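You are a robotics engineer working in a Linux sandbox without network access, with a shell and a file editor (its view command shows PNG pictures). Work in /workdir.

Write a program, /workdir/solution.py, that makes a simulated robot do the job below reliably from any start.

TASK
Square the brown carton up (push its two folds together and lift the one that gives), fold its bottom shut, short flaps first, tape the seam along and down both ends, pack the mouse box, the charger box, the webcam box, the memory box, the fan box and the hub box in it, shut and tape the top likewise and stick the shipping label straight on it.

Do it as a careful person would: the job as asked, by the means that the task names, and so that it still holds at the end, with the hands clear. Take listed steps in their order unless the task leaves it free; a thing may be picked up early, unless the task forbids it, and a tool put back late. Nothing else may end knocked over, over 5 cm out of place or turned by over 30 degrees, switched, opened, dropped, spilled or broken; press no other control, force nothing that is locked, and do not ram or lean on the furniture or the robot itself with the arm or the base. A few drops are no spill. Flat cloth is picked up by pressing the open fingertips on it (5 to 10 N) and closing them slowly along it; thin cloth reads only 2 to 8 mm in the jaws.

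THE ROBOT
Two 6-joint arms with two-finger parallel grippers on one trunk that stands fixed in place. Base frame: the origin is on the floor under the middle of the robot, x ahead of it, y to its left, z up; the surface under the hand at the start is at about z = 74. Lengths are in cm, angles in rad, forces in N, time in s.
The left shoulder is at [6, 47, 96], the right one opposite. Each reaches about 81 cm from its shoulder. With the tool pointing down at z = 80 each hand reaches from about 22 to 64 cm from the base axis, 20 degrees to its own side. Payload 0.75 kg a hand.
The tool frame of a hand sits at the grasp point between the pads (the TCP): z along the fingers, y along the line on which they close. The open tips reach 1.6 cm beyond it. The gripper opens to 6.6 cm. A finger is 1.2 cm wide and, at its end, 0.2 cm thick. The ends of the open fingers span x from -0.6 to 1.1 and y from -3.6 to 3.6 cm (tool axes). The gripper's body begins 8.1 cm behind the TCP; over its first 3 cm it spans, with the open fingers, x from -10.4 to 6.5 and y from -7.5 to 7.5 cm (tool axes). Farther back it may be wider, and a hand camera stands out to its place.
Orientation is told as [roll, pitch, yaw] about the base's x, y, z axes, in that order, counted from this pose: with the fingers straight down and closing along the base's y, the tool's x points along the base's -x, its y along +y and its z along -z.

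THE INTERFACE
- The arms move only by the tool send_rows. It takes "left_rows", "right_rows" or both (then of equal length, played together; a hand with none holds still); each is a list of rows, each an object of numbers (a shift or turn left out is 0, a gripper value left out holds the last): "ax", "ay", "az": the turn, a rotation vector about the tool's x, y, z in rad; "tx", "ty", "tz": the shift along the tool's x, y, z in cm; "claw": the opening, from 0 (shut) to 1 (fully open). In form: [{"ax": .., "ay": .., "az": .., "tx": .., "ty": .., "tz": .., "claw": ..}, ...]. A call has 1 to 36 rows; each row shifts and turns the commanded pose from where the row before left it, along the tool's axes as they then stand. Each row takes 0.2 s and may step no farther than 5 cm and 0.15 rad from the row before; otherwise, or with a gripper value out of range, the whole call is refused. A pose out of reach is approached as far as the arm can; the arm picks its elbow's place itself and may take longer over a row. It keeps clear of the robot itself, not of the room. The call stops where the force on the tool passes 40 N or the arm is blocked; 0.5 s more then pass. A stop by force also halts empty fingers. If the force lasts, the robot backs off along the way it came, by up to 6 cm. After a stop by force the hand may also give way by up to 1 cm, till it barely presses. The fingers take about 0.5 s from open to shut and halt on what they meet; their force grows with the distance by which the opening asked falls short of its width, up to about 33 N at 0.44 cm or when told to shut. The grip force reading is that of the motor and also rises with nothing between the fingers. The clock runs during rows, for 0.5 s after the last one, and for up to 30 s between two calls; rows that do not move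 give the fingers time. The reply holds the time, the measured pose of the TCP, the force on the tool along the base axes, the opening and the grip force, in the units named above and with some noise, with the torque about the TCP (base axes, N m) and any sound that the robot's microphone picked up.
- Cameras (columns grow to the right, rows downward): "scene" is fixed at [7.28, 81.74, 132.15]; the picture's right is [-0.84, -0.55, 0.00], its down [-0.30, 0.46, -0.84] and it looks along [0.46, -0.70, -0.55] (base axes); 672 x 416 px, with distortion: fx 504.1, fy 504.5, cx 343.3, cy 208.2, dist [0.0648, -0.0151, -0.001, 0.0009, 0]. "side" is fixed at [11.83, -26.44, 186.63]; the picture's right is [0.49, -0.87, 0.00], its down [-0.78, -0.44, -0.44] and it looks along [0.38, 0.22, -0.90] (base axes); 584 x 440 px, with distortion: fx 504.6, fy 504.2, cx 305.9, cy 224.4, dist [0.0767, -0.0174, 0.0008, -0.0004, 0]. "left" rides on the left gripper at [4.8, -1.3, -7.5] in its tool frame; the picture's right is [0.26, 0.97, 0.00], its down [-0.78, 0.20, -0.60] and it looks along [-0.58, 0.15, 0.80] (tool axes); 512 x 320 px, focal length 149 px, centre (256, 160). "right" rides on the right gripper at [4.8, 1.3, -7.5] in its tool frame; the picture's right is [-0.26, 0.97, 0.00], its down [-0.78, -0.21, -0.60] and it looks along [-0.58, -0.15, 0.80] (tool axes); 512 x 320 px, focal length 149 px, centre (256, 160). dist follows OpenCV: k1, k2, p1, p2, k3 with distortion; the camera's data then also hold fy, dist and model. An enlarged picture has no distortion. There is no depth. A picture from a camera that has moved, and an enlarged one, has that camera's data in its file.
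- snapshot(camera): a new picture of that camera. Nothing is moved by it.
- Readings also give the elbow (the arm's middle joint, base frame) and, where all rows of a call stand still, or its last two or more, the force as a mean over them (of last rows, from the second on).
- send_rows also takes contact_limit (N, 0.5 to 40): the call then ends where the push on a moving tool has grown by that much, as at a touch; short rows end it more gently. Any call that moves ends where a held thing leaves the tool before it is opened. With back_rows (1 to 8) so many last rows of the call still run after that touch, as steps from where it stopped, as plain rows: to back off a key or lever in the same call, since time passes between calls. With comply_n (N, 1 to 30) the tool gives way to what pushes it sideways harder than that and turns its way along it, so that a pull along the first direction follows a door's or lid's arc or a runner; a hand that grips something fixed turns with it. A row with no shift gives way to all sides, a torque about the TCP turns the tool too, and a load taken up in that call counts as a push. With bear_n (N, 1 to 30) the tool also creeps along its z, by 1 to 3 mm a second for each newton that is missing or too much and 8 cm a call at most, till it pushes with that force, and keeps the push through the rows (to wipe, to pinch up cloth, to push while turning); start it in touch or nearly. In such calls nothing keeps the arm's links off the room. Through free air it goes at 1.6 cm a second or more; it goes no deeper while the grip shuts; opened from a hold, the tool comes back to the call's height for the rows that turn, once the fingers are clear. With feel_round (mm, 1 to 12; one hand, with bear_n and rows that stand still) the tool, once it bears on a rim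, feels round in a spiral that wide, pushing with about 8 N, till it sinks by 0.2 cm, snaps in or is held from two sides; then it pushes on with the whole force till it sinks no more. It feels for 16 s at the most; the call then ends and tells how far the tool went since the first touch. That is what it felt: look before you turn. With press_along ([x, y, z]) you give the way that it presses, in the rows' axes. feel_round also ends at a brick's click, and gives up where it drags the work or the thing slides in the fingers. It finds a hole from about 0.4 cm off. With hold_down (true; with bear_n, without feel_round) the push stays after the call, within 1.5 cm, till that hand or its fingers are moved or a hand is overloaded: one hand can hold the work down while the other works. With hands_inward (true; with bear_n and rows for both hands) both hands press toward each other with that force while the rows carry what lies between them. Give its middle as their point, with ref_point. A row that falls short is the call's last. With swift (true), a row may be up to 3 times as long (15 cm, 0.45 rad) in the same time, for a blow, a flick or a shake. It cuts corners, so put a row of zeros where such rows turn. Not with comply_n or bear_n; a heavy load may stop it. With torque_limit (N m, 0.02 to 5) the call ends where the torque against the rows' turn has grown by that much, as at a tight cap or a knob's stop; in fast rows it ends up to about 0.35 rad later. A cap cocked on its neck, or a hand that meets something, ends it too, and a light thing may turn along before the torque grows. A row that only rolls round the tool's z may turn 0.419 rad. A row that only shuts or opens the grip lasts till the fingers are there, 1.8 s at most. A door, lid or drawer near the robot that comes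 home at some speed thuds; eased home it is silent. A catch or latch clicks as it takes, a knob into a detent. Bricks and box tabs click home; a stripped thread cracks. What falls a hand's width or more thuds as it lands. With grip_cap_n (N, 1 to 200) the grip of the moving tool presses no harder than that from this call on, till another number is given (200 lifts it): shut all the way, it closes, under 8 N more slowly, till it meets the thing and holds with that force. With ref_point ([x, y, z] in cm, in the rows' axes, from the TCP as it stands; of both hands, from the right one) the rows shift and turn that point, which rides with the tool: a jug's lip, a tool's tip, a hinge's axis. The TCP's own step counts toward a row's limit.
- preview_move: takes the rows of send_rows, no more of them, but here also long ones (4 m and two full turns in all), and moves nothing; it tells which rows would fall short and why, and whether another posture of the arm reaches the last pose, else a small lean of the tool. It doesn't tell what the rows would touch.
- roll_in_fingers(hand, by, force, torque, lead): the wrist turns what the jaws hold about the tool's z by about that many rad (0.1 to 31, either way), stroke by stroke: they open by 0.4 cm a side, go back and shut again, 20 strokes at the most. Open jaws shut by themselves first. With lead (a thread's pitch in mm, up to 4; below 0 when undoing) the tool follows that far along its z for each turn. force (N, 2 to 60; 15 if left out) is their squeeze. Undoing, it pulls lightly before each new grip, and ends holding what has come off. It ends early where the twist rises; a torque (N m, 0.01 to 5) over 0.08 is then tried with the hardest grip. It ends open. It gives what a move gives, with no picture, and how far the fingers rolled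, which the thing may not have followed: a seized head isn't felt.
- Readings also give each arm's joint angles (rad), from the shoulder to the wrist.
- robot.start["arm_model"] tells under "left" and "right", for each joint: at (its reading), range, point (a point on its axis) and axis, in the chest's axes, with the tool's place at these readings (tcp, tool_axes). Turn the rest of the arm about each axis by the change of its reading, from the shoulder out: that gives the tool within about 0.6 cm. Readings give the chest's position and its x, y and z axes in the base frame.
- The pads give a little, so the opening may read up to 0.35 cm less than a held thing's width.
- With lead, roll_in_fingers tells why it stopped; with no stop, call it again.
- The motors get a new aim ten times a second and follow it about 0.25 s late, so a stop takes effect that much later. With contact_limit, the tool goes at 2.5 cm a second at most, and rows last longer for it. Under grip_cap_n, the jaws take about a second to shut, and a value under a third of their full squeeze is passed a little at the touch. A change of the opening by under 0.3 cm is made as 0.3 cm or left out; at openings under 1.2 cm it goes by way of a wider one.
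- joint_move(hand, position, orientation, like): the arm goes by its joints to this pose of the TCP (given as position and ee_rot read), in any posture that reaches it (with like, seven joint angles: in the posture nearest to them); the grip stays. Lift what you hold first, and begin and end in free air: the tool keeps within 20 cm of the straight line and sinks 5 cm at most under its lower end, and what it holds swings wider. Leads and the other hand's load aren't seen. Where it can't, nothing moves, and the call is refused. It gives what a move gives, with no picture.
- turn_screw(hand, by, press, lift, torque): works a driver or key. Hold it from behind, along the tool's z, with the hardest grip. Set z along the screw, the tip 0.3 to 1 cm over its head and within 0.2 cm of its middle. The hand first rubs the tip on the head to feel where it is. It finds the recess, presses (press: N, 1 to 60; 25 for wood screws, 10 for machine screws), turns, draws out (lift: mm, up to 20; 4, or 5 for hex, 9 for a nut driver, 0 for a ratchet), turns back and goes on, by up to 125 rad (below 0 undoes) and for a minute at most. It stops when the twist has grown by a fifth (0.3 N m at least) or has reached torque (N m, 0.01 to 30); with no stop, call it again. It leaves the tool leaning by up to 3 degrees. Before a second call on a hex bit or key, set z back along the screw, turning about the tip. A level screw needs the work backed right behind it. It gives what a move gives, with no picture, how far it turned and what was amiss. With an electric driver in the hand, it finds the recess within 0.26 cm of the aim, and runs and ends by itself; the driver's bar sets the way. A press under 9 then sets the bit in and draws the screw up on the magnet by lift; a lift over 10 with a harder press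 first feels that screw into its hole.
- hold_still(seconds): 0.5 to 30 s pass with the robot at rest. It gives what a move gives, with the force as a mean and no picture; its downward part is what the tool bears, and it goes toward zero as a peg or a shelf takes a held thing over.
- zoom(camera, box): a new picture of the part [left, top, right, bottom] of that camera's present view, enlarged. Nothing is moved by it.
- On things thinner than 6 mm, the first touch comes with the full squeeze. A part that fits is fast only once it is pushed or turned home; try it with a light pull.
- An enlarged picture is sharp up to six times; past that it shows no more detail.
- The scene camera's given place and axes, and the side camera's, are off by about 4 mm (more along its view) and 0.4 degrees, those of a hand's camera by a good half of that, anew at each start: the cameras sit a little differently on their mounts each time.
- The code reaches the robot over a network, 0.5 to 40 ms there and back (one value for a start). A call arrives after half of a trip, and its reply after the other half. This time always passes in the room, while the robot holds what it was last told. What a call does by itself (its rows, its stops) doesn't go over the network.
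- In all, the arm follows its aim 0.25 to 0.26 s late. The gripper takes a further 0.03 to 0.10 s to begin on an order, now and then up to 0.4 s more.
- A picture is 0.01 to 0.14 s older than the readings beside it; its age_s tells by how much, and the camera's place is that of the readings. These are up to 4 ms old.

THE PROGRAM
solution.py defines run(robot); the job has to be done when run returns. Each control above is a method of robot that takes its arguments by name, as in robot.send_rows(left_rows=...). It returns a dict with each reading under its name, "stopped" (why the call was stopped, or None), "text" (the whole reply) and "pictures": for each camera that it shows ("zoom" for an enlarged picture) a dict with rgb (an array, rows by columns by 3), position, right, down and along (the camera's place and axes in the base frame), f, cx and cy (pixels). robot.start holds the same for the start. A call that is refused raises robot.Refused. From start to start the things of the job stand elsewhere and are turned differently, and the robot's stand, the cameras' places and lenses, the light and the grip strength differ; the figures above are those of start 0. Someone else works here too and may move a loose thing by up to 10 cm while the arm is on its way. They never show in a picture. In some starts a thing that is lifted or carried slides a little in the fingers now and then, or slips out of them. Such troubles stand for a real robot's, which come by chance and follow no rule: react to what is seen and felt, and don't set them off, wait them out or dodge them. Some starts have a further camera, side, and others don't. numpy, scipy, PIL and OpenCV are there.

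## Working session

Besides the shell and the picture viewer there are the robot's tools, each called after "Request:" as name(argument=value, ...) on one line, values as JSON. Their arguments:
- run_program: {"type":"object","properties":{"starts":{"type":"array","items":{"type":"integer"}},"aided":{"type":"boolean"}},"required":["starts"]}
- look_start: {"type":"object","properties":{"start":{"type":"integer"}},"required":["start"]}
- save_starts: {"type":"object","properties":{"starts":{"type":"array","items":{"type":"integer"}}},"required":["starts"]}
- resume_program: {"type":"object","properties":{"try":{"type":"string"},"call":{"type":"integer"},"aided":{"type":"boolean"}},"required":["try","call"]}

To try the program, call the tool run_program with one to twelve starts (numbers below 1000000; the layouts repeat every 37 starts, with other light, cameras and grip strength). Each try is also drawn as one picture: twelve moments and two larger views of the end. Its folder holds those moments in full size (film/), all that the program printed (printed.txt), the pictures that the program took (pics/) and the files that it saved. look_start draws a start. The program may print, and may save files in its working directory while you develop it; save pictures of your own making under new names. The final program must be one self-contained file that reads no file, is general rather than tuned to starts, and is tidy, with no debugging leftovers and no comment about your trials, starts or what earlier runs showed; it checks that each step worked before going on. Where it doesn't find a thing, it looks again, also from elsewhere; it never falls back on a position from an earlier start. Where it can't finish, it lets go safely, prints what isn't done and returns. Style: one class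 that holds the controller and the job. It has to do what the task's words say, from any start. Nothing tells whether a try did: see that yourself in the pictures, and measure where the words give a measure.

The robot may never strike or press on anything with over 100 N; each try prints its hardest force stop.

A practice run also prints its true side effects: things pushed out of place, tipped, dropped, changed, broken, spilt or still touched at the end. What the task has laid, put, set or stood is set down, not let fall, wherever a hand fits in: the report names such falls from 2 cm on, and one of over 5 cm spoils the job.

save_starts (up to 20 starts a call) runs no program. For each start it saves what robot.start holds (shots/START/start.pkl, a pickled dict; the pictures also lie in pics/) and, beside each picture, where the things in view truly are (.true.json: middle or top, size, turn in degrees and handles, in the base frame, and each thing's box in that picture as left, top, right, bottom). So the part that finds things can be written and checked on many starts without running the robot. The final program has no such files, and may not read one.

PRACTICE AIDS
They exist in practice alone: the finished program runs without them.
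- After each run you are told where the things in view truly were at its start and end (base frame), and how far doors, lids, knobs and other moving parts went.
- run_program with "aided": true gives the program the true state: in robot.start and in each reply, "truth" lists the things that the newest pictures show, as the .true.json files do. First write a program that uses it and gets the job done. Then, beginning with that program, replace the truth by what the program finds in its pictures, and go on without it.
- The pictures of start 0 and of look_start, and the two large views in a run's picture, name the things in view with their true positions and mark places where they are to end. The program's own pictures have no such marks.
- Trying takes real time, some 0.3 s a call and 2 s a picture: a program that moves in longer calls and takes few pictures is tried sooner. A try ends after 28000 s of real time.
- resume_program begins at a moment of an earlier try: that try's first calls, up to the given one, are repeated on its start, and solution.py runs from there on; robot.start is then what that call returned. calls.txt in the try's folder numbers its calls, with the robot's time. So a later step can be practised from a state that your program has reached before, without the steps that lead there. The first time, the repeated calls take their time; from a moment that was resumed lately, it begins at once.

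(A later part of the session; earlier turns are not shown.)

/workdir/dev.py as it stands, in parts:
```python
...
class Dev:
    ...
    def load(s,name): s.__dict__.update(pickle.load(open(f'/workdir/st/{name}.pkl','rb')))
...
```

Request:
run_program(starts=[0,1,2,3,4,7,15,19,23,29,33,36], aided=true)

```text
start 0: the program ran to its end; ended at 91 s after 44 calls; force stops 0; side effects: none; picture: runs/068_start0/film.png
truly, at the start (base frame, cm): brown carton middle [39.1, 2.4, 74.2], turned -73.0 degrees; mouse box middle [54.9, 21.6, 75.9], turned -101.0 degrees; brown carton inside top [34.8, 1.1, 82.3], turned -73.0 degrees; charger box middle [32.4, 23.2, 75.7], turned 78.0 degrees; webcam box middle [65.2, -10.1, 76.3], turned -109.0 degrees; memory box middle [42.1, 21.8, 75.0], turned -161.0 degrees; fan box middle [36.3, 41.8, 75.2], turned 177.0 degrees; hub box middle [66.7, 40.3, 75.2], turned -7.0 degrees; shipping label middle [47.0, -50.6, 81.5], turned -83.0 degrees; brown carton back bottom flap middle [35.1, -15.5, 75.1], turned to 0.0 degrees (shut 90.0, open 0.0); brown carton back wall middle [43.8, -12.8, 75.1], turned to 178.0 degrees (shut 90.0, open 0.0); brown carton front bottom flap middle [30.4, -0.2, 74.2], turned to 0.0 degrees (shut 90.0, open 0.0); brown carton left bottom flap middle [29.9, 2.8, 74.8], turned to 0.0 degrees (shut 90.0, open 0.0); brown carton left wall middle [38.2, 5.3, 74.8], turned to 2.0 degrees (shut 90.0, open 0.0); brown carton back top flap middle [52.5, -10.2, 75.1], turned to 0.0 degrees (shut 90.0, open 0.0); brown carton front top flap middle [47.8, 5.1, 74.2], turned to 0.0 degrees (shut 90.0, open 0.0)
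truly, at the end (base frame, cm): brown carton middle [39.1, 2.4, 74.2], turned -73.0 degrees; mouse box middle [54.9, 21.6, 75.9], turned -101.0 degrees; brown carton inside top [34.8, 1.1, 82.3], turned -73.0 degrees; charger box middle [32.4, 23.2, 75.7], turned 78.0 degrees; webcam box middle [65.2, -10.1, 76.3], turned -109.0 degrees; memory box middle [42.1, 21.8, 75.0], turned -161.0 degrees; fan box middle [36.3, 41.8, 75.2], turned 177.0 degrees; hub box middle [66.7, 40.3, 75.2], turned -7.0 degrees; shipping label middle [47.0, -50.6, 81.5], turned -83.0 degrees; label feeder middle [49.6, -50.3, 77.7], turned -83.0 degrees; red tape gun middle [44.0, -31.2, 76.9], turned -1.0 degrees
truly, parts that move: brown carton back bottom flap turns from 90 (shut) to 0 (open) degrees: 0 at the start, 0 to 0 on the way, 0 at the end; brown carton back wall turns from 90 (shut) to 0 (open) degrees: 178 at the start, 178 to 178 on the way, 178 at the end; brown carton front bottom flap turns from 90 (shut) to 0 (open) degrees: 0 at the start, 0 to 0 on the way, 0 at the end; brown carton left bottom flap turns from 90 (shut) to 0 (open) degrees: 0 at the start, 0 to 0 on the way, 0 at the end; brown carton left wall turns from 90 (shut) to 0 (open) degrees: 2 at the start, 2 to 2 on the way, 2 at the end; brown carton back top flap turns from 90 (shut) to 0 (open) degrees: 0 at the start, 0 to 0 on the way, 0 at the end; brown carton front top flap turns from 90 (shut) to 0 (open) degrees: 0 at the start, 0 to 0 on the way, 0 at the end; brown carton left top flap turns from 90 (shut) to 0 (open) degrees: 0 at the start, 0 to 0 on the way, 0 at the end

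start 1: the program ran to its end; ended at 92 s after 44 calls; force stops 0; side effects: none; picture: runs/068_start1/film.png
truly, at the start (base frame, cm): brown carton middle [38.3, 0.1, 74.2], turned -60.0 degrees; mouse box middle [47.7, 19.9, 75.9], turned -99.0 degrees; brown carton inside top [34.4, -2.1, 82.3], turned -60.0 degrees; charger box middle [48.5, 30.9, 75.7], turned -175.0 degrees; webcam box middle [62.9, 34.0, 76.3], turned 23.0 degrees; memory box middle [32.7, 25.1, 75.0], turned -41.0 degrees; fan box middle [37.7, 43.3, 75.2], turned -104.0 degrees; hub box middle [58.2, 22.9, 75.2], turned 21.0 degrees; shipping label middle [49.6, -48.4, 81.5], turned -85.0 degrees; brown carton left bottom flap middle [29.2, -1.6, 74.8], turned to 0.0 degrees (shut 90.0, open 0.0); brown carton front bottom flap middle [30.3, -4.4, 74.2], turned to 0.0 degrees (shut 90.0, open 0.0); brown carton left wall middle [36.8, 2.7, 74.8], turned to 2.0 degrees (shut 90.0, open 0.0); brown carton back bottom flap middle [38.2, -18.3, 75.1], turned to 0.0 degrees (shut 90.0, open 0.0); brown carton left top flap middle [44.4, 7.1, 74.8], turned to 0.0 degrees (shut 90.0, open 0.0); brown carton back wall middle [46.2, -13.8, 75.1], turned to 178.0 degrees (shut 90.0, open 0.0); brown carton front top flap middle [46.2, 4.6, 74.2], turned to 0.0 degrees (shut 90.0, open 0.0)
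truly, at the end (base frame, cm): brown carton middle [38.3, 0.1, 74.2], turned -60.0 degrees; mouse box middle [47.7, 19.9, 75.9], turned -99.0 degrees; brown carton inside top [34.4, -2.1, 82.3], turned -60.0 degrees; charger box middle [48.5, 30.9, 75.7], turned -175.0 degrees; webcam box middle [62.9, 34.0, 76.3], turned 23.0 degrees; memory box middle [32.7, 25.1, 75.0], turned -41.0 degrees; fan box middle [37.7, 43.3, 75.2], turned -104.0 degrees; hub box middle [58.2, 22.9, 75.2], turned 21.0 degrees; shipping label middle [49.6, -48.4, 81.5], turned -85.0 degrees; label feeder middle [52.2, -48.2, 77.7], turned -85.0 degrees
truly, parts that move: brown carton left bottom flap turns from 90 (shut) to 0 (open) degrees: 0 at the start, 0 to 0 on the way, 0 at the end; brown carton front bottom flap turns from 90 (shut) to 0 (open) degrees: 0 at the start, 0 to 0 on the way, 0 at the end; brown carton left wall turns from 90 (shut) to 0 (open) degrees: 2 at the start, 2 to 2 on the way, 2 at the end; brown carton back bottom flap turns from 90 (shut) to 0 (open) degrees: 0 at the start, 0 to 0 on the way, 0 at the end; brown carton left top flap turns from 90 (shut) to 0 (open) degrees: 0 at the start, 0 to 0 on the way, 0 at the end; brown carton back wall turns from 90 (shut) to 0 (open) degrees: 178 at the start, 178 to 178 on the way, 178 at the end; brown carton front top flap turns from 90 (shut) to 0 (open) degrees: 0 at the start, 0 to 0 on the way, 0 at the end; brown carton back top flap turns from 90 (shut) to 0 (open) degrees: 0 at the start, 0 to 0 on the way, 0 at the end

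start 2: the program ran to its end; ended at 92 s after 44 calls; force stops 0; side effects: none; picture: runs/068_start2/film.png
truly, at the start (base frame, cm): brown carton middle [42.0, 12.6, 74.2], turned -89.0 degrees; mouse box middle [36.4, 30.5, 75.9], turned -1.0 degrees; brown carton inside top [37.5, 12.5, 82.3], turned -89.0 degrees; charger box middle [41.8, 40.4, 75.7], turned -80.0 degrees; webcam box middle [49.4, 29.5, 76.3], turned -32.0 degrees; memory box middle [69.6, 39.2, 75.0], turned 28.0 degrees; fan box middle [56.1, 42.7, 75.2], turned -35.0 degrees; hub box middle [61.8, 15.4, 75.2], turned 8.0 degrees; shipping label middle [57.3, -41.5, 81.5], turned -74.0 degrees; brown carton back bottom flap middle [33.1, -3.5, 75.1], turned to 0.0 degrees (shut 90.0, open 0.0); brown carton back wall middle [42.2, -3.4, 75.1], turned to 178.0 degrees (shut 90.0, open 0.0); brown carton back top flap middle [51.4, -3.2, 75.1], turned to 0.0 degrees (shut 90.0, open 0.0); brown carton front bottom flap middle [32.8, 12.5, 74.2], turned to 0.0 degrees (shut 90.0, open 0.0); red tape gun middle [45.2, -20.8, 76.9], turned -5.0 degrees; brown carton left bottom flap middle [33.2, 15.5, 74.8], turned to 0.0 degrees (shut 90.0, open 0.0); brown carton left wall middle [41.9, 15.6, 74.8], turned to 2.0 degrees (shut 90.0, open 0.0)
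truly, at the end (base frame, cm): brown carton middle [42.0, 12.6, 74.2], turned -89.0 degrees; mouse box middle [36.4, 30.5, 75.9], turned -1.0 degrees; brown carton inside top [37.5, 12.5, 82.3], turned -89.0 degrees; charger box middle [41.8, 40.4, 75.7], turned -80.0 degrees; webcam box middle [49.4, 29.5, 76.3], turned -32.0 degrees; memory box middle [69.6, 39.2, 75.0], turned 28.0 degrees; fan box middle [56.1, 42.7, 75.2], turned -35.0 degrees; hub box middle [61.8, 15.4, 75.2], turned 8.0 degrees; shipping label middle [57.3, -41.5, 81.5], turned -74.0 degrees
truly, parts that move: brown carton back bottom flap turns from 90 (shut) to 0 (open) degrees: 0 at the start, 0 to 0 on the way, 0 at the end; brown carton back wall turns from 90 (shut) to 0 (open) degrees: 178 at the start, 178 to 178 on the way, 178 at the end; brown carton back top flap turns from 90 (shut) to 0 (open) degrees: 0 at the start, 0 to 0 on the way, 0 at the end; brown carton front bottom flap turns from 90 (shut) to 0 (open) degrees: 0 at the start, 0 to 0 on the way, 0 at the end; brown carton left bottom flap turns from 90 (shut) to 0 (open) degrees: 0 at the start, 0 to 0 on the way, 0 at the end; brown carton left wall turns from 90 (shut) to 0 (open) degrees: 2 at the start, 2 to 2 on the way, 2 at the end; brown carton left top flap turns from 90 (shut) to 0 (open) degrees: 0 at the start, 0 to 0 on the way, 0 at the end; brown carton front top flap turns from 90 (shut) to 0 (open) degrees: 0 at the start, 0 to 0 on the way, 0 at the end

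start 3: the program ran to its end; ended at 88 s after 44 calls; force stops 0; side effects: none; picture: runs/068_start3/film.png
truly, at the start (base frame, cm): brown carton middle [42.5, 5.9, 74.2], turned -77.0 degrees; mouse box middle [42.3, 24.4, 75.9], turned 79.0 degrees; brown carton inside top [38.2, 4.9, 82.3], turned -77.0 degrees; charger box middle [55.9, 46.9, 75.7], turned 85.0 degrees; webcam box middle [59.0, 33.6, 76.3], turned 60.0 degrees; memory box middle [46.5, 37.8, 75.0], turned -180.0 degrees; fan box middle [57.5, 20.2, 75.2], turned -49.0 degrees; hub box middle [35.9, 35.6, 75.2], turned -171.0 degrees; shipping label middle [61.4, -43.8, 81.5], turned -104.0 degrees; brown carton back bottom flap middle [37.2, -11.7, 75.1], turned to 0.0 degrees (shut 90.0, open 0.0); brown carton front bottom flap middle [33.6, 3.8, 74.2], turned to 0.0 degrees (shut 90.0, open 0.0); brown carton left bottom flap middle [33.3, 6.9, 74.8], turned to 0.0 degrees (shut 90.0, open 0.0); brown carton back wall middle [46.1, -9.7, 75.1], turned to 178.0 degrees (shut 90.0, open 0.0); brown carton left wall middle [41.9, 8.8, 74.8], turned to 2.0 degrees (shut 90.0, open 0.0); brown carton back top flap middle [55.0, -7.6, 75.1], turned to 0.0 degrees (shut 90.0, open 0.0); brown carton front top flap middle [51.4, 7.9, 74.2], turned to 0.0 degrees (shut 90.0, open 0.0)
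truly, at the end (base frame, cm): brown carton middle [42.5, 5.9, 74.2], turned -77.0 degrees; mouse box middle [42.3, 24.4, 75.9], turned 79.0 degrees; brown carton inside top [38.2, 4.9, 82.3], turned -77.0 degrees; charger box middle [55.9, 46.9, 75.7], turned 85.0 degrees; webcam box middle [59.0, 33.6, 76.3], turned 60.0 degrees; memory box middle [46.5, 37.8, 75.0], turned -180.0 degrees; fan box middle [57.5, 20.2, 75.2], turned -49.0 degrees; hub box middle [35.9, 35.6, 75.2], turned -171.0 degrees; shipping label middle [61.4, -43.8, 81.5], turned -104.0 degrees
truly, parts that move: brown carton back bottom flap turns from 90 (shut) to 0 (open) degrees: 0 at the start, 0 to 0 on the way, 0 at the end; brown carton front bottom flap turns from 90 (shut) to 0 (open) degrees: 0 at the start, 0 to 0 on the way, 0 at the end; brown carton left bottom flap turns from 90 (shut) to 0 (open) degrees: 0 at the start, 0 to 0 on the way, 0 at the end; brown carton back wall turns from 90 (shut) to 0 (open) degrees: 178 at the start, 178 to 178 on the way, 178 at the end; brown carton left wall turns from 90 (shut) to 0 (open) degrees: 2 at the start, 2 to 2 on the way, 2 at the end; brown carton back top flap turns from 90 (shut) to 0 (open) degrees: 0 at the start, 0 to 0 on the way, 0 at the end; brown carton front top flap turns from 90 (shut) to 0 (open) degrees: 0 at the start, 0 to 0 on the way, 0 at the end; brown carton left top flap turns from 90 (shut) to 0 (open) degrees: 0 at the start, 0 to 0 on the way, 0 at the end

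start 4: the program ran to its end; ended at 93 s after 44 calls; force stops 0; side effects: none; picture: runs/068_start4/film.png
truly, at the start (base frame, cm): brown carton middle [44.5, 1.3, 74.2], turned -91.0 degrees; mouse box middle [33.2, 18.3, 75.9], turned -71.0 degrees; brown carton inside top [40.0, 1.3, 82.3], turned -91.0 degrees; charger box middle [42.4, 34.0, 75.7], turned -69.0 degrees; webcam box middle [63.4, 16.1, 76.3], turned -46.0 degrees; memory box middle [45.3, 21.3, 75.0], turned 156.0 degrees; fan box middle [65.4, -11.1, 75.2], turned 79.0 degrees; hub box middle [55.2, 27.7, 75.2], turned -3.0 degrees; shipping label middle [64.2, -56.7, 81.5], turned -97.0 degrees; brown carton back bottom flap middle [35.2, -14.6, 75.1], turned to 0.0 degrees (shut 90.0, open 0.0); brown carton back wall middle [44.3, -14.7, 75.1], turned to 178.0 degrees (shut 90.0, open 0.0); brown carton front bottom flap middle [35.3, 1.4, 74.2], turned to 0.0 degrees (shut 90.0, open 0.0); brown carton left bottom flap middle [35.8, 4.4, 74.8], turned to 0.0 degrees (shut 90.0, open 0.0); brown carton left wall middle [44.5, 4.3, 74.8], turned to 2.0 degrees (shut 90.0, open 0.0); brown carton back top flap middle [53.4, -14.8, 75.1], turned to 0.0 degrees (shut 90.0, open 0.0); brown carton left top flap middle [53.3, 4.2, 74.8], turned to 0.0 degrees (shut 90.0, open 0.0)
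truly, at the end (base frame, cm): brown carton middle [44.5, 1.3, 74.2], turned -91.0 degrees; mouse box middle [33.2, 18.3, 75.9], turned -71.0 degrees; brown carton inside top [40.0, 1.3, 82.3], turned -91.0 degrees; charger box middle [42.4, 34.0, 75.7], turned -69.0 degrees; webcam box middle [63.4, 16.1, 76.3], turned -46.0 degrees; memory box middle [45.3, 21.3, 75.0], turned 156.0 degrees; fan box middle [65.4, -11.1, 75.2], turned 79.0 degrees; hub box middle [55.2, 27.7, 75.2], turned -3.0 degrees; shipping label middle [64.2, -56.7, 81.5], turned -97.0 degrees; red tape gun middle [42.6, -42.5, 76.9], turned -3.0 degrees
truly, parts that move: brown carton back bottom flap turns from 90 (shut) to 0 (open) degrees: 0 at the start, 0 to 0 on the way, 0 at the end; brown carton back wall turns from 90 (shut) to 0 (open) degrees: 178 at the start, 178 to 178 on the way, 178 at the end; brown carton front bottom flap turns from 90 (shut) to 0 (open) degrees: 0 at the start, 0 to 0 on the way, 0 at the end; brown carton left bottom flap turns from 90 (shut) to 0 (open) degrees: 0 at the start, 0 to 0 on the way, 0 at the end; brown carton left wall turns from 90 (shut) to 0 (open) degrees: 2 at the start, 2 to 2 on the way, 2 at the end; brown carton back top flap turns from 90 (shut) to 0 (open) degrees: 0 at the start, 0 to 0 on the way, 0 at the end; brown carton left top flap turns from 90 (shut) to 0 (open) degrees: 0 at the start, 0 to 0 on the way, 0 at the end; brown carton front top flap turns from 90 (shut) to 0 (open) degrees: 0 at the start, 0 to 0 on the way, 0 at the end

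start 7: the program ran to its end; ended at 93 s after 44 calls; force stops 0; side effects: none; picture: runs/068_start7/film.png
truly, at the start (base frame, cm): brown carton middle [38.3, 10.3, 74.2], turned -70.0 degrees; mouse box middle [47.7, 34.4, 75.9], turned -76.0 degrees; brown carton inside top [34.1, 8.8, 82.3], turned -70.0 degrees; charger box middle [32.4, 45.8, 75.7], turned 35.0 degrees; webcam box middle [61.7, 29.8, 76.3], turned -133.0 degrees; memory box middle [44.0, 44.7, 75.0], turned -122.0 degrees; fan box middle [53.6, 48.4, 75.2], turned -87.0 degrees; hub box middle [60.6, 19.7, 75.2], turned -98.0 degrees; shipping label middle [61.9, -39.9, 81.5], turned -82.0 degrees; brown carton front bottom flap middle [29.7, 7.3, 74.2], turned to 0.0 degrees (shut 90.0, open 0.0); brown carton left bottom flap middle [29.1, 10.2, 74.8], turned to 0.0 degrees (shut 90.0, open 0.0); brown carton back bottom flap middle [35.1, -7.8, 75.1], turned to 0.0 degrees (shut 90.0, open 0.0); brown carton left wall middle [37.3, 13.1, 74.8], turned to 2.0 degrees (shut 90.0, open 0.0); brown carton right bottom flap middle [36.4, -10.5, 74.5], turned to -0.0 degrees (shut 90.0, open 0.0); brown carton back wall middle [43.7, -4.8, 75.1], turned to 178.0 degrees (shut 90.0, open 0.0); brown carton right wall middle [44.7, -7.6, 74.5], turned to 2.0 degrees (shut 90.0, open 0.0)
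truly, at the end (base frame, cm): brown carton middle [38.3, 10.3, 74.2], turned -70.0 degrees; mouse box middle [47.7, 34.4, 75.9], turned -76.0 degrees; brown carton inside top [34.1, 8.8, 82.3], turned -70.0 degrees; charger box middle [32.4, 45.8, 75.7], turned 35.0 degrees; webcam box middle [61.7, 29.8, 76.3], turned -133.0 degrees; memory box middle [44.0, 44.7, 75.0], turned -122.0 degrees; fan box middle [53.6, 48.4, 75.2], turned -87.0 degrees; hub box middle [60.6, 19.7, 75.2], turned -98.0 degrees; shipping label middle [61.9, -39.9, 81.5], turned -82.0 degrees; red tape gun middle [40.9, -31.2, 76.9], turned 0.0 degrees
truly, parts that move: brown carton front bottom flap turns from 90 (shut) to 0 (open) degrees: 0 at the start, 0 to 0 on the way, 0 at the end; brown carton left bottom flap turns from 90 (shut) to 0 (open) degrees: 0 at the start, 0 to 0 on the way, 0 at the end; brown carton back bottom flap turns from 90 (shut) to 0 (open) degrees: 0 at the start, 0 to 0 on the way, 0 at the end; brown carton left wall turns from 90 (shut) to 0 (open) degrees: 2 at the start, 2 to 2 on the way, 2 at the end; brown carton right bottom flap turns from 90 (shut) to 0 (open) degrees: -0 at the start, -0 to -0 on the way, -0 at the end; brown carton back wall turns from 90 (shut) to 0 (open) degrees: 178 at the start, 178 to 178 on the way, 178 at the end; brown carton right wall turns from 90 (shut) to 0 (open) degrees: 2 at the start, 2 to 2 on the way, 2 at the end; brown carton left top flap turns from 90 (shut) to 0 (open) degrees: 0 at the start, 0 to 0 on the way, 0 at the end

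start 15: the program ran to its end; ended at 93 s after 44 calls; force stops 0; side effects: none; picture: runs/068_start15/film.png
truly, at the start (base frame, cm): mouse box middle [32.5, 26.8, 75.9], turned 0.0 degrees; brown carton inside top [41.9, 5.9, 82.3], turned -119.0 degrees; charger box middle [49.2, 41.5, 75.7], turned 121.0 degrees; webcam box middle [62.8, 17.0, 76.3], turned -119.0 degrees; memory box middle [62.8, 28.3, 75.0], turned -22.0 degrees; fan box middle [52.7, 23.8, 75.2], turned 63.0 degrees; hub box middle [72.4, 21.7, 75.2], turned -163.0 degrees; shipping label middle [55.5, -49.7, 81.5], turned -103.0 degrees; brown carton back wall middle [38.1, -10.2, 75.1], turned to 178.0 degrees (shut 90.0, open 0.0); brown carton back bottom flap middle [30.1, -5.8, 75.1], turned to 0.0 degrees (shut 90.0, open 0.0); brown carton right wall middle [36.6, -12.9, 74.5], turned to 2.0 degrees (shut 90.0, open 0.0); brown carton right bottom flap middle [29.0, -8.7, 74.5], turned to -0.0 degrees (shut 90.0, open 0.0); brown carton back top flap middle [46.1, -14.6, 75.1], turned to 0.0 degrees (shut 90.0, open 0.0); brown carton left bottom flap middle [39.6, 10.6, 74.8], turned to 0.0 degrees (shut 90.0, open 0.0); brown carton front bottom flap middle [37.8, 8.2, 74.2], turned to 0.0 degrees (shut 90.0, open 0.0); brown carton left wall middle [47.2, 6.4, 74.8], turned to 2.0 degrees (shut 90.0, open 0.0)
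truly, at the end (base frame, cm): mouse box middle [32.5, 26.8, 75.9], turned 0.0 degrees; brown carton inside top [41.9, 5.9, 82.3], turned -119.0 degrees; charger box middle [49.2, 41.5, 75.7], turned 121.0 degrees; webcam box middle [62.8, 17.0, 76.3], turned -119.0 degrees; memory box middle [62.8, 28.3, 75.0], turned -22.0 degrees; fan box middle [52.7, 23.8, 75.2], turned 63.0 degrees; hub box middle [72.4, 21.7, 75.2], turned -163.0 degrees; shipping label middle [55.5, -49.7, 81.5], turned -103.0 degrees; label feeder middle [58.0, -50.2, 77.7], turned -103.0 degrees; red tape gun middle [46.6, -28.6, 76.9], turned 2.0 degrees
truly, parts that move: brown carton back wall turns from 90 (shut) to 0 (open) degrees: 178 at the start, 178 to 178 on the way, 178 at the end; brown carton back bottom flap turns from 90 (shut) to 0 (open) degrees: 0 at the start, 0 to 0 on the way, 0 at the end; brown carton right wall turns from 90 (shut) to 0 (open) degrees: 2 at the start, 2 to 2 on the way, 2 at the end; brown carton right bottom flap turns from 90 (shut) to 0 (open) degrees: -0 at the start, -0 to -0 on the way, -0 at the end; brown carton back top flap turns from 90 (shut) to 0 (open) degrees: 0 at the start, 0 to 0 on the way, 0 at the end; brown carton left bottom flap turns from 90 (shut) to 0 (open) degrees: 0 at the start, 0 to 0 on the way, 0 at the end; brown carton front bottom flap turns from 90 (shut) to 0 (open) degrees: 0 at the start, 0 to 0 on the way, 0 at the end; brown carton left wall turns from 90 (shut) to 0 (open) degrees: 2 at the start, 2 to 2 on the way, 2 at the end

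start 19: the program ran to its end; ended at 89 s after 44 calls; force stops 0; side effects: none; picture: runs/068_start19/film.png
truly, at the start (base frame, cm): brown carton middle [29.0, 15.2, 74.2], turned -82.0 degrees; mouse box middle [58.6, 12.4, 75.9], turned 23.0 degrees; brown carton inside top [24.6, 14.6, 82.3], turned -82.0 degrees; charger box middle [38.5, 45.0, 75.7], turned 37.0 degrees; webcam box middle [52.2, -2.4, 76.3], turned -170.0 degrees; memory box middle [55.6, 53.1, 75.0], turned -70.0 degrees; fan box middle [41.4, 32.0, 75.2], turned 136.0 degrees; hub box middle [58.3, 42.4, 75.2], turned -130.0 degrees; shipping label middle [43.7, -37.6, 81.5], turned -109.0 degrees; label feeder middle [46.2, -38.4, 77.7], turned -109.0 degrees; brown carton left top flap middle [37.3, 19.3, 74.8], turned to 0.0 degrees (shut 90.0, open 0.0); brown carton left wall middle [28.6, 18.2, 74.8], turned to 2.0 degrees (shut 90.0, open 0.0); brown carton front top flap middle [38.1, 16.4, 74.2], turned to 0.0 degrees (shut 90.0, open 0.0); brown carton left bottom flap middle [19.9, 17.0, 74.8], turned to 0.0 degrees (shut 90.0, open 0.0); red tape gun middle [42.2, -20.9, 76.9], turned -7.0 degrees; brown carton front bottom flap middle [19.9, 14.0, 74.2], turned to 0.0 degrees (shut 90.0, open 0.0)
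truly, at the end (base frame, cm): brown carton middle [29.0, 15.2, 74.2], turned -82.0 degrees; mouse box middle [58.6, 12.4, 75.9], turned 23.0 degrees; brown carton inside top [24.6, 14.6, 82.3], turned -82.0 degrees; charger box middle [38.5, 45.0, 75.7], turned 37.0 degrees; webcam box middle [52.2, -2.4, 76.3], turned -170.0 degrees; memory box middle [55.6, 53.1, 75.0], turned -70.0 degrees; fan box middle [41.4, 32.0, 75.2], turned 136.0 degrees; hub box middle [58.3, 42.4, 75.2], turned -130.0 degrees; shipping label middle [43.7, -37.6, 81.5], turned -109.0 degrees; label feeder middle [46.2, -38.4, 77.7], turned -109.0 degrees
truly, parts that move: brown carton left top flap turns from 90 (shut) to 0 (open) degrees: 0 at the start, 0 to 0 on the way, 0 at the end; brown carton left wall turns from 90 (shut) to 0 (open) degrees: 2 at the start, 2 to 2 on the way, 2 at the end; brown carton front top flap turns from 90 (shut) to 0 (open) degrees: 0 at the start, 0 to 0 on the way, 0 at the end; brown carton left bottom flap turns from 90 (shut) to 0 (open) degrees: 0 at the start, 0 to 0 on the way, 0 at the end; brown carton front bottom flap turns from 90 (shut) to 0 (open) degrees: 0 at the start, 0 to 0 on the way, 0 at the end; brown carton back top flap turns from 90 (shut) to 0 (open) degrees: 0 at the start, 0 to 0 on the way, 0 at the end; brown carton back wall turns from 90 (shut) to 0 (open) degrees: 178 at the start, 178 to 178 on the way, 178 at the end; brown carton back bottom flap turns from 90 (shut) to 0 (open) degrees: 0 at the start, 0 to 0 on the way, 0 at the end

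start 23: the program ran to its end; ended at 92 s after 44 calls; force stops 0; side effects: none; picture: runs/068_start23/film.png
truly, at the start (base frame, cm): brown carton middle [32.9, 5.0, 74.2], turned -71.0 degrees; mouse box middle [36.3, 25.4, 75.9], turned -112.0 degrees; brown carton inside top [28.7, 3.6, 82.3], turned -71.0 degrees; charger box middle [30.2, 39.8, 75.7], turned -144.0 degrees; webcam box middle [51.9, 42.7, 76.3], turned -151.0 degrees; memory box middle [63.7, 35.4, 75.0], turned 159.0 degrees; fan box middle [58.0, 16.6, 75.2], turned 65.0 degrees; hub box middle [48.3, 20.9, 75.2], turned -58.0 degrees; shipping label middle [54.4, -45.6, 81.5], turned -67.0 degrees; brown carton back wall middle [38.2, -10.1, 75.1], turned to 178.0 degrees (shut 90.0, open 0.0); brown carton back bottom flap middle [29.5, -13.1, 75.1], turned to 0.0 degrees (shut 90.0, open 0.0); brown carton right wall middle [39.1, -12.9, 74.5], turned to 2.0 degrees (shut 90.0, open 0.0); brown carton back top flap middle [46.8, -7.1, 75.1], turned to 0.0 degrees (shut 90.0, open 0.0); brown carton left top flap middle [40.2, 10.7, 74.8], turned to 0.0 degrees (shut 90.0, open 0.0); brown carton front bottom flap middle [24.3, 2.1, 74.2], turned to 0.0 degrees (shut 90.0, open 0.0); brown carton left wall middle [32.0, 7.9, 74.8], turned to 2.0 degrees (shut 90.0, open 0.0)
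truly, at the end (base frame, cm): brown carton middle [32.9, 5.0, 74.2], turned -71.0 degrees; mouse box middle [36.3, 25.4, 75.9], turned -112.0 degrees; brown carton inside top [28.7, 3.6, 82.3], turned -71.0 degrees; charger box middle [30.2, 39.8, 75.7], turned -144.0 degrees; webcam box middle [51.9, 42.7, 76.3], turned -151.0 degrees; memory box middle [63.7, 35.4, 75.0], turned 159.0 degrees; fan box middle [58.0, 16.6, 75.2], turned 65.0 degrees; hub box middle [48.3, 20.9, 75.2], turned -58.0 degrees; shipping label middle [54.4, -45.6, 81.5], turned -67.0 degrees; label feeder middle [56.8, -44.6, 77.7], turned -67.0 degrees; red tape gun middle [43.2, -25.6, 76.9], turned 2.0 degrees
truly, parts that move: brown carton back wall turns from 90 (shut) to 0 (open) degrees: 178 at the start, 178 to 178 on the way, 178 at the end; brown carton back bottom flap turns from 90 (shut) to 0 (open) degrees: 0 at the start, 0 to 0 on the way, 0 at the end; brown carton right wall turns from 90 (shut) to 0 (open) degrees: 2 at the start, 2 to 2 on the way, 2 at the end; brown carton back top flap turns from 90 (shut) to 0 (open) degrees: 0 at the start, 0 to 0 on the way, 0 at the end; brown carton left top flap turns from 90 (shut) to 0 (open) degrees: 0 at the start, 0 to 0 on the way, 0 at the end; brown carton front bottom flap turns from 90 (shut) to 0 (open) degrees: 0 at the start, 0 to 0 on the way, 0 at the end; brown carton left wall turns from 90 (shut) to 0 (open) degrees: 2 at the start, 2 to 2 on the way, 2 at the end; brown carton front top flap turns from 90 (shut) to 0 (open) degrees: 0 at the start, 0 to 0 on the way, 0 at the end

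start 29: the program ran to its end; ended at 93 s after 44 calls; force stops 0; side effects: none; picture: runs/068_start29/film.png
truly, at the start (base frame, cm): brown carton middle [29.1, 9.5, 74.2], turned -84.0 degrees; mouse box middle [37.3, 31.6, 75.9], turned 145.0 degrees; brown carton inside top [24.7, 9.0, 82.3], turned -84.0 degrees; charger box middle [59.5, 39.1, 75.7], turned 117.0 degrees; webcam box middle [54.4, 5.7, 76.3], turned -129.0 degrees; memory box middle [40.9, 48.8, 75.0], turned 78.0 degrees; fan box middle [63.4, 26.6, 75.2], turned 158.0 degrees; hub box middle [49.1, 21.9, 75.2], turned -41.0 degrees; shipping label middle [37.5, -44.7, 81.5], turned -105.0 degrees; brown carton back top flap middle [39.9, -5.4, 75.1], turned to 0.0 degrees (shut 90.0, open 0.0); brown carton back wall middle [30.9, -6.4, 75.1], turned to 178.0 degrees (shut 90.0, open 0.0); brown carton back bottom flap middle [21.8, -7.4, 75.1], turned to 0.0 degrees (shut 90.0, open 0.0); brown carton front top flap middle [38.2, 10.5, 74.2], turned to 0.0 degrees (shut 90.0, open 0.0); brown carton left top flap middle [37.5, 13.4, 74.8], turned to 0.0 degrees (shut 90.0, open 0.0); brown carton left wall middle [28.8, 12.5, 74.8], turned to 2.0 degrees (shut 90.0, open 0.0); brown carton front bottom flap middle [20.0, 8.5, 74.2], turned to 0.0 degrees (shut 90.0, open 0.0)
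truly, at the end (base frame, cm): brown carton middle [29.1, 9.5, 74.2], turned -84.0 degrees; mouse box middle [37.3, 31.6, 75.9], turned 145.0 degrees; brown carton inside top [24.7, 9.0, 82.3], turned -84.0 degrees; charger box middle [59.5, 39.1, 75.7], turned 117.0 degrees; webcam box middle [54.4, 5.7, 76.3], turned -129.0 degrees; memory box middle [40.9, 48.8, 75.0], turned 78.0 degrees; fan box middle [63.4, 26.6, 75.2], turned 158.0 degrees; hub box middle [49.1, 21.9, 75.2], turned -41.0 degrees; shipping label middle [37.5, -44.7, 81.5], turned -105.0 degrees; label feeder middle [40.0, -45.4, 77.7], turned -105.0 degrees
truly, parts that move: brown carton back top flap turns from 90 (shut) to 0 (open) degrees: 0 at the start, 0 to 0 on the way, 0 at the end; brown carton back wall turns from 90 (shut) to 0 (open) degrees: 178 at the start, 178 to 178 on the way, 178 at the end; brown carton back bottom flap turns from 90 (shut) to 0 (open) degrees: 0 at the start, 0 to 0 on the way, 0 at the end; brown carton front top flap turns from 90 (shut) to 0 (open) degrees: 0 at the start, 0 to 0 on the way, 0 at the end; brown carton left top flap turns from 90 (shut) to 0 (open) degrees: 0 at the start, 0 to 0 on the way, 0 at the end; brown carton left wall turns from 90 (shut) to 0 (open) degrees: 2 at the start, 2 to 2 on the way, 2 at the end; brown carton front bottom flap turns from 90 (shut) to 0 (open) degrees: 0 at the start, 0 to 0 on the way, 0 at the end; brown carton left bottom flap turns from 90 (shut) to 0 (open) degrees: 0 at the start, 0 to 0 on the way, 0 at the end

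start 33: the program ran to its end; ended at 91 s after 44 calls; force stops 0; side effects: none; picture: runs/068_start33/film.png
truly, at the start (base frame, cm): brown carton middle [43.0, 3.0, 74.2], turned -90.0 degrees; mouse box middle [32.8, 34.7, 75.9], turned -63.0 degrees; brown carton inside top [38.5, 3.0, 82.3], turned -90.0 degrees; charger box middle [46.7, 23.9, 75.7], turned -116.0 degrees; webcam box middle [62.1, 9.5, 76.3], turned -88.0 degrees; memory box middle [59.5, 31.5, 75.0], turned -46.0 degrees; fan box middle [53.1, 41.4, 75.2], turned 65.0 degrees; hub box middle [57.2, 20.2, 75.2], turned 110.0 degrees; shipping label middle [53.5, -47.5, 81.5], turned -90.0 degrees; brown carton back bottom flap middle [33.9, -13.0, 75.1], turned to 0.0 degrees (shut 90.0, open 0.0); brown carton right bottom flap middle [34.3, -16.0, 74.5], turned to -0.0 degrees (shut 90.0, open 0.0); brown carton back wall middle [43.0, -13.0, 75.1], turned to 178.0 degrees (shut 90.0, open 0.0); brown carton right wall middle [43.0, -16.0, 74.5], turned to 2.0 degrees (shut 90.0, open 0.0); brown carton front bottom flap middle [33.9, 3.0, 74.2], turned to 0.0 degrees (shut 90.0, open 0.0); brown carton left bottom flap middle [34.3, 6.0, 74.8], turned to 0.0 degrees (shut 90.0, open 0.0); brown carton left wall middle [43.0, 6.0, 74.8], turned to 2.0 degrees (shut 90.0, open 0.0)
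truly, at the end (base frame, cm): brown carton middle [43.0, 3.0, 74.2], turned -90.0 degrees; mouse box middle [32.8, 34.7, 75.9], turned -63.0 degrees; brown carton inside top [38.5, 3.0, 82.3], turned -90.0 degrees; charger box middle [46.7, 23.9, 75.7], turned -116.0 degrees; webcam box middle [62.1, 9.5, 76.3], turned -88.0 degrees; memory box middle [59.5, 31.5, 75.0], turned -46.0 degrees; fan box middle [53.1, 41.4, 75.2], turned 65.0 degrees; hub box middle [57.2, 20.2, 75.2], turned 110.0 degrees; shipping label middle [53.5, -47.5, 81.5], turned -90.0 degrees; label feeder middle [56.1, -47.5, 77.7], turned -90.0 degrees; red tape gun middle [44.9, -32.5, 76.9], turned 0.0 degrees
truly, parts that move: brown carton back bottom flap turns from 90 (shut) to 0 (open) degrees: 0 at the start, 0 to 0 on the way, 0 at the end; brown carton right bottom flap turns from 90 (shut) to 0 (open) degrees: -0 at the start, -0 to -0 on the way, -0 at the end; brown carton back wall turns from 90 (shut) to 0 (open) degrees: 178 at the start, 178 to 178 on the way, 178 at the end; brown carton right wall turns from 90 (shut) to 0 (open) degrees: 2 at the start, 2 to 2 on the way, 2 at the end; brown carton front bottom flap turns from 90 (shut) to 0 (open) degrees: 0 at the start, 0 to 0 on the way, 0 at the end; brown carton left bottom flap turns from 90 (shut) to 0 (open) degrees: 0 at the start, 0 to 0 on the way, 0 at the end; brown carton left wall turns from 90 (shut) to 0 (open) degrees: 2 at the start, 2 to 2 on the way, 2 at the end; brown carton left top flap turns from 90 (shut) to 0 (open) degrees: 0 at the start, 0 to 0 on the way, 0 at the end

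start 36: the program ran to its end; ended at 91 s after 44 calls; force stops 0; side effects: none; picture: runs/068_start36/film.png
truly, at the start (base frame, cm): brown carton middle [48.6, 2.2, 74.2], turned -83.0 degrees; mouse box middle [36.1, 22.0, 75.9], turned 35.0 degrees; brown carton inside top [44.2, 1.6, 82.3], turned -83.0 degrees; charger box middle [46.6, 42.5, 75.7], turned -170.0 degrees; webcam box middle [56.9, 41.5, 76.3], turned -153.0 degrees; memory box middle [34.6, 38.0, 75.0], turned -79.0 degrees; fan box middle [66.8, 27.6, 75.2], turned 159.0 degrees; hub box middle [50.4, 22.1, 75.2], turned 138.0 degrees; shipping label middle [67.1, -38.8, 81.5], turned -88.0 degrees; brown carton left bottom flap middle [39.5, 4.1, 74.8], turned to 0.0 degrees (shut 90.0, open 0.0); brown carton front bottom flap middle [39.5, 1.0, 74.2], turned to 0.0 degrees (shut 90.0, open 0.0); brown carton back bottom flap middle [41.5, -14.8, 75.1], turned to 0.0 degrees (shut 90.0, open 0.0); brown carton right bottom flap middle [42.3, -17.8, 74.5], turned to -0.0 degrees (shut 90.0, open 0.0); brown carton left wall middle [48.2, 5.2, 74.8], turned to 2.0 degrees (shut 90.0, open 0.0); brown carton back wall middle [50.6, -13.7, 75.1], turned to 178.0 degrees (shut 90.0, open 0.0); brown carton right wall middle [51.0, -16.7, 74.5], turned to 2.0 degrees (shut 90.0, open 0.0)
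truly, at the end (base frame, cm): brown carton middle [48.6, 2.2, 74.2], turned -83.0 degrees; mouse box middle [36.1, 22.0, 75.9], turned 35.0 degrees; brown carton inside top [44.2, 1.6, 82.3], turned -83.0 degrees; charger box middle [46.6, 42.5, 75.7], turned -170.0 degrees; webcam box middle [56.9, 41.5, 76.3], turned -153.0 degrees; memory box middle [34.6, 38.0, 75.0], turned -79.0 degrees; fan box middle [66.8, 27.6, 75.2], turned 159.0 degrees; hub box middle [50.4, 22.1, 75.2], turned 138.0 degrees; shipping label middle [67.1, -38.8, 81.5], turned -88.0 degrees; red tape gun middle [43.9, -37.3, 76.9], turned -20.0 degrees
truly, parts that move: brown carton left bottom flap turns from 90 (shut) to 0 (open) degrees: 0 at the start, 0 to 0 on the way, 0 at the end; brown carton front bottom flap turns from 90 (shut) to 0 (open) degrees: 0 at the start, 0 to 0 on the way, 0 at the end; brown carton back bottom flap turns from 90 (shut) to 0 (open) degrees: 0 at the start, 0 to 0 on the way, 0 at the end; brown carton right bottom flap turns from 90 (shut) to 0 (open) degrees: -0 at the start, -0 to -0 on the way, -0 at the end; brown carton left wall turns from 90 (shut) to 0 (open) degrees: 2 at the start, 2 to 2 on the way, 2 at the end; brown carton back wall turns from 90 (shut) to 0 (open) degrees: 178 at the start, 178 to 178 on the way, 178 at the end; brown carton right wall turns from 90 (shut) to 0 (open) degrees: 2 at the start, 2 to 2 on the way, 2 at the end; brown carton left top flap turns from 90 (shut) to 0 (open) degrees: 0 at the start, 0 to 0 on the way, 0 at the end
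```

```bash
cd /workdir; mkdir -p p; cat > p/a_geo.py <<'E'
"""Sets up a carton, packs six boxes in it, tapes it shut and labels it.

Lengths are in cm. A pose is a pair of a place and a matrix whose columns are its axes.
"""
import itertools
from types import SimpleNamespace

import cv2
import numpy as np
from scipy.spatial.transform import Rotation

HANDS = LEFT, RIGHT = 'left', 'right'
SIDE = {LEFT: 1, RIGHT: -1}
AHEAD, ACROSS, UP = np.eye(3)
DOWNWARD = np.diag([-1., 1., -1.])
TABLE = 74.
TIP = 1.6
FULL_OPENING = 6.6


# ---------------------------------------------------------------- geometry

def vec(*values):
    return np.array(values, float)


def norm(v):
    return np.linalg.norm(v, axis=-1)


def unit(v):
    return v / np.maximum(norm(v), 1e-9)[..., None]


def turn(vector):
    """The matrix of a rotation vector."""
    return cv2.Rodrigues(np.asarray(vector, float))[0]


def turn_of(matrix):
    """The rotation vector of a matrix."""
    return Rotation.from_matrix(matrix).as_rotvec()


def wrap(angle, period=2 * np.pi):
    return (angle + period / 2) % period - period / 2


def heading(v):
    return np.arctan2(v[1], v[0])


def mix(a, b, angle):
    """The direction that is turned from a toward b by the angle."""
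    return a * np.cos(angle) + b * np.sin(angle)


def at_height(point, z):
    return vec(point[0], point[1], z)


def axes_from(z, x):
    """Axes with this z, and with their x as near to the given one as can be."""
    z = unit(z)
    x = unit(x - (x @ z) * z)
    return np.column_stack([x, np.cross(z, x), z])


def fingertips(point, z, x):
    """The tool pose that has the ends of the fingers at the point."""
    axes = axes_from(z, x)
    return point - TIP * axes[:, 2], axes


def shifted(pose, by):
    return pose[0] + by, pose[1]


def compose(outer, inner):
    return outer[0] + outer[1] @ inner[0], outer[1] @ inner[1]


def inverse(pose):
    return -pose[1].T @ pose[0], pose[1].T


def block(low, high, pose=(np.zeros(3), np.eye(3))):
    """A solid box between two corners, as five rows: its middle, its half size and its three axes."""
    low, high = vec(*low), vec(*high)
    return np.vstack([pose[0] + pose[1] @ (low + high) / 2, np.abs(high - low) / 2, pose[1].T])


def placed(solids, pose):
    out = solids @ pose[1].T
    out[:, 0] += pose[0]
    out[:, 1] = solids[:, 1]
    return out


def grown(solids, by):
    out = solids.copy()
    out[:, 1] += by
    return out


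CORNERS = np.array(list(itertools.product((-1., 1.), repeat=3)))
BOX_EDGES = np.array([(i, i | bit) for bit in (1, 2, 4) for i in range(8) if not i & bit])


def corners(solids):
    return solids[:, :1] + (CORNERS * solids[:, 1:2]) @ solids[:, 2:]


def box_edges(solids, piece=2.5):
    """The edges of boxes, cut into short pieces, without those across thin sheets."""
    pieces = []
    for solid, ends in zip(solids, corners(solids)):
        for (i, j), length in zip(BOX_EDGES, np.repeat(2 * solid[1, ::-1], 4)):
            if length > 1:
                cuts = np.linspace(ends[i], ends[j], int(length / piece + 1.5))
                pieces.append(np.stack([cuts[:-1], cuts[1:]], 1))
    return np.vstack(pieces)


def ring_edges(middle, radius, count=16):
    angles = np.linspace(0, 2 * np.pi, count + 1)[:, None]
    points = middle + radius * (1 + 3.3 / count ** 2) * mix(AHEAD, ACROSS, angles)
    return np.stack([points[:-1], points[1:]], 1)


def distances(points, solids):
    """How far each point lies outside each solid."""
    beyond = np.abs((points - solids[:, :1]) @ solids[:, 2:].transpose(0, 2, 1)) - solids[:, 1:2]
    return norm(np.maximum(beyond, 0)) + np.minimum(beyond.max(-1), 0)


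def crossed(eye, points, solids, reach=1.):
    """Whether the line of sight to each point meets a solid within this share of the way."""
    axes = solids[:, 2:].transpose(0, 2, 1)
    start, way = (eye - solids[:, :1]) @ axes, (points - eye) @ axes + 1e-9
    first, second = (-solids[:, 1:2] - start) / way, (solids[:, 1:2] - start) / way
    enter, leave = np.minimum(first, second).max(-1), np.maximum(first, second).min(-1)
    return ((enter < leave) & (enter > 0) & (enter < reach)).any(0)


def lattice(solids, step):
    """Points all through the solids."""
    points = []
    for solid in solids:
        steps = [np.linspace(-half, half, int(np.ceil(2 * half / step)) + 1) for half in solid[1]]
        points.append(solid[0] + np.array(list(itertools.product(*steps))) @ solid[2:])
    return np.vstack(points)


# ---------------------------------------------------------------- the arms
# Joints are counted as on the right arm. An arm's error holds the offsets of its six joints, the
# shift and the turn of its base, and the shift and the turn of its camera.

SHOULDER = {hand: vec(6, 47 * SIDE[hand], 96) for hand in HANDS}
MIRROR = {LEFT: vec(-1, 1, 1, -1, 1, -1), RIGHT: np.ones(6)}
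UPPER_ARM, ELBOW_OFFSET, FOREARM, WRIST_TO_TOOL = np.hypot(30, 5.955), np.arctan2(5.955, 30), 30., 19.97
LOWEST = vec(-3.054, -1.815, .5, -3.054, -1.8326, -3.054)
HIGHEST = vec(3.054, 1.2217, 3.1067, 3.054, 2.199, 3.054)
FLANGE = np.array([[0., 0, 1], [0, 1, 0], [-1, 0, 0]])
NO_ERROR = np.zeros(18)
PARK = vec(-.3, -.4, 1.95, 0, 1.6, 0)


def forward(hand, joints, error=NO_ERROR):
    """The tool's pose, the places of elbow and wrist, and the joints' axes."""
    q = joints + error[:6]
    base = turn(error[9:12]) @ turn(UP * q[0])
    shoulder = SHOULDER[hand] + error[6:9]
    elbow = shoulder + UPPER_ARM * base @ mix(UP, AHEAD, q[1] + ELBOW_OFFSET)
    forearm = base @ turn(ACROSS * (q[1] + q[2] - np.pi / 2))
    wrist = elbow + FOREARM * forearm[:, 0]
    rolled = forearm @ turn(AHEAD * q[3])
    end = rolled @ turn(ACROSS * q[4]) @ turn(AHEAD * q[5])
    axes = base[:, 2], base[:, 1], base[:, 1], forearm[:, 0], rolled[:, 1], end[:, 0]
    return (wrist + WRIST_TO_TOOL * end[:, 0], end @ FLANGE), elbow, wrist, np.array(axes)


def backward(hand, pose, error, near=None, margin=.03):
    """The joints for a pose, in the posture nearest to the given joints; None if it is out of reach."""
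    base = turn(error[9:12])
    wrist = base.T @ (pose[0] - WRIST_TO_TOOL * pose[1][:, 2] - SHOULDER[hand] - error[6:9])
    span = norm(wrist)
    if not 5 < span < UPPER_ARM + FOREARM - .15:
        return None
    lean = np.arctan2(norm(wrist[:2]), wrist[2])
    upper = lean - np.arccos((UPPER_ARM ** 2 + span ** 2 - FOREARM ** 2) / (2 * UPPER_ARM * span)) - ELBOW_OFFSET
    lower = lean + np.arccos((FOREARM ** 2 + span ** 2 - UPPER_ARM ** 2) / (2 * FOREARM * span))
    end = (base @ turn(UP * heading(wrist)) @ turn(ACROSS * (lower - np.pi / 2))).T @ pose[1] @ FLANGE.T
    roll, pitch = np.arctan2(end[1, 0], -end[2, 0]), np.arccos(np.clip(end[0, 0], -1, 1))
    spin = np.arctan2(end[0, 1], end[0, 2])
    postures = [vec(heading(wrist), upper, lower - upper, *rest) - error[:6]
                for rest in ((roll, pitch, spin), (wrap(roll + np.pi), -pitch, wrap(spin + np.pi)))]
    joints = postures[0]
    if near is not None:
        for posture in postures:
            posture[3::2] = near[3::2] + wrap(posture[3::2] - near[3::2])
        joints = min(postures, key=lambda posture: np.abs(posture - near).sum())
    return joints if (joints > LOWEST + margin).all() and (joints < HIGHEST - margin).all() else None


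def sag_and_friction(hand, joints, load):
    """How far the soft joints hang from their aim, and how far they trail it."""
    (tool, axes), elbow, wrist, spins = forward(hand, joints)
    pivots = np.array([SHOULDER[hand], SHOULDER[hand], elbow, wrist, wrist, wrist])

    def levers(point):
        return (np.cross(UP, point - pivots) * spins).sum(1) / 30

    gripper = levers(wrist + 8 * axes[:, 2])
    weight = gripper[1] + levers(wrist)[1] + .7 * levers(elbow)[1]
    sag = np.radians([0, .2 + .31 * weight, .35, 2.2 * gripper[3], .9 * gripper[4], 0])
    friction = np.radians([.22, .48 + .15 * weight, .48, .27, .3, .22])
    return sag + load * levers(tool) * vec(0, 1, 1, 3, 3, 0) * .0015, friction


HAND_BODY = np.array([block((-3.5, -7.5, -11), (2.5, 7.5, -7.5)), block((-11, -2.2, -14.5), (-5.5, 2.2, -9.7)),
                      block((-6, -3, -23), (3, 3, -11)), block((4, -2.5, -8.7), (6.3, 2.5, -6.6))])
PLATFORM = np.array([block((-30, -62, 80), (18, 62, 83.3))]
                    + [block((-1, 40 * side, 83), (13, 54 * side, 100)) for side in (-1, 1)])


def finger_solids(opening):
    """The tapering fingers as steps, in the tool's axes."""
    return np.array([block((-.6 - .29 * back, side * opening / 2, TIP - back - 1.1),
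                           (.6 + .29 * back, side * (opening / 2 + .25 + .27 * back), TIP - back + .9))
                     for side in (-1, 1) for back in (.9, 2.9, 4.9, 6.9)])


def arm_solids(hand, joints, error, opening):
    pose, elbow, wrist, axes = forward(hand, joints, error)
    links = [block((-4, -4, -4), (4, 4, norm(end - start) + 3), (start, axes_from(end - start, axes[1])))
             for start, end in ((SHOULDER[hand], elbow), (elbow, wrist))]
    return np.vstack([links, placed(np.vstack([HAND_BODY, finger_solids(opening)]), pose)])


E
python3 - <<'E'
import pickle,cv2,numpy as np
ims=[]
for st in (0,2,7,36):
    o,t,T=pickle.load(open(f'runs/068_start{st}/cal.pkl','rb'))
    ims.append(np.hstack([cv2.resize(a[2]['rgb'][...,::-1],(560,380)) for a in (t[1],t[2],o[2])]))
print(T['red tape gun'],T['label feeder'],T['shipping label'])
cv2.imwrite('v/m.png',np.vstack(ims))
E
```

```text
{'name': 'red tape gun', 'centre': [43.9, -37.3, 76.9], 'size': [30.7, 12.5, 5.8], 'yaw': -20.0, 'tilt': 0, 'foot_top_z': [74.0, 79.8], 'handles': [[34.6, -35.8, 76.9]]} {'name': 'label feeder', 'centre': [69.7, -38.7, 77.7], 'size': [12.0, 11.8, 7.5], 'yaw': -88.0, 'tilt': 0, 'foot_top_z': [74.0, 81.5]} {'name': 'shipping label', 'centre': [67.1, -38.8, 81.5], 'size': [7.6, 11.4, 0.0], 'yaw': -88.0, 'tilt': 0, 'foot_top_z': [81.4, 81.6]}
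```

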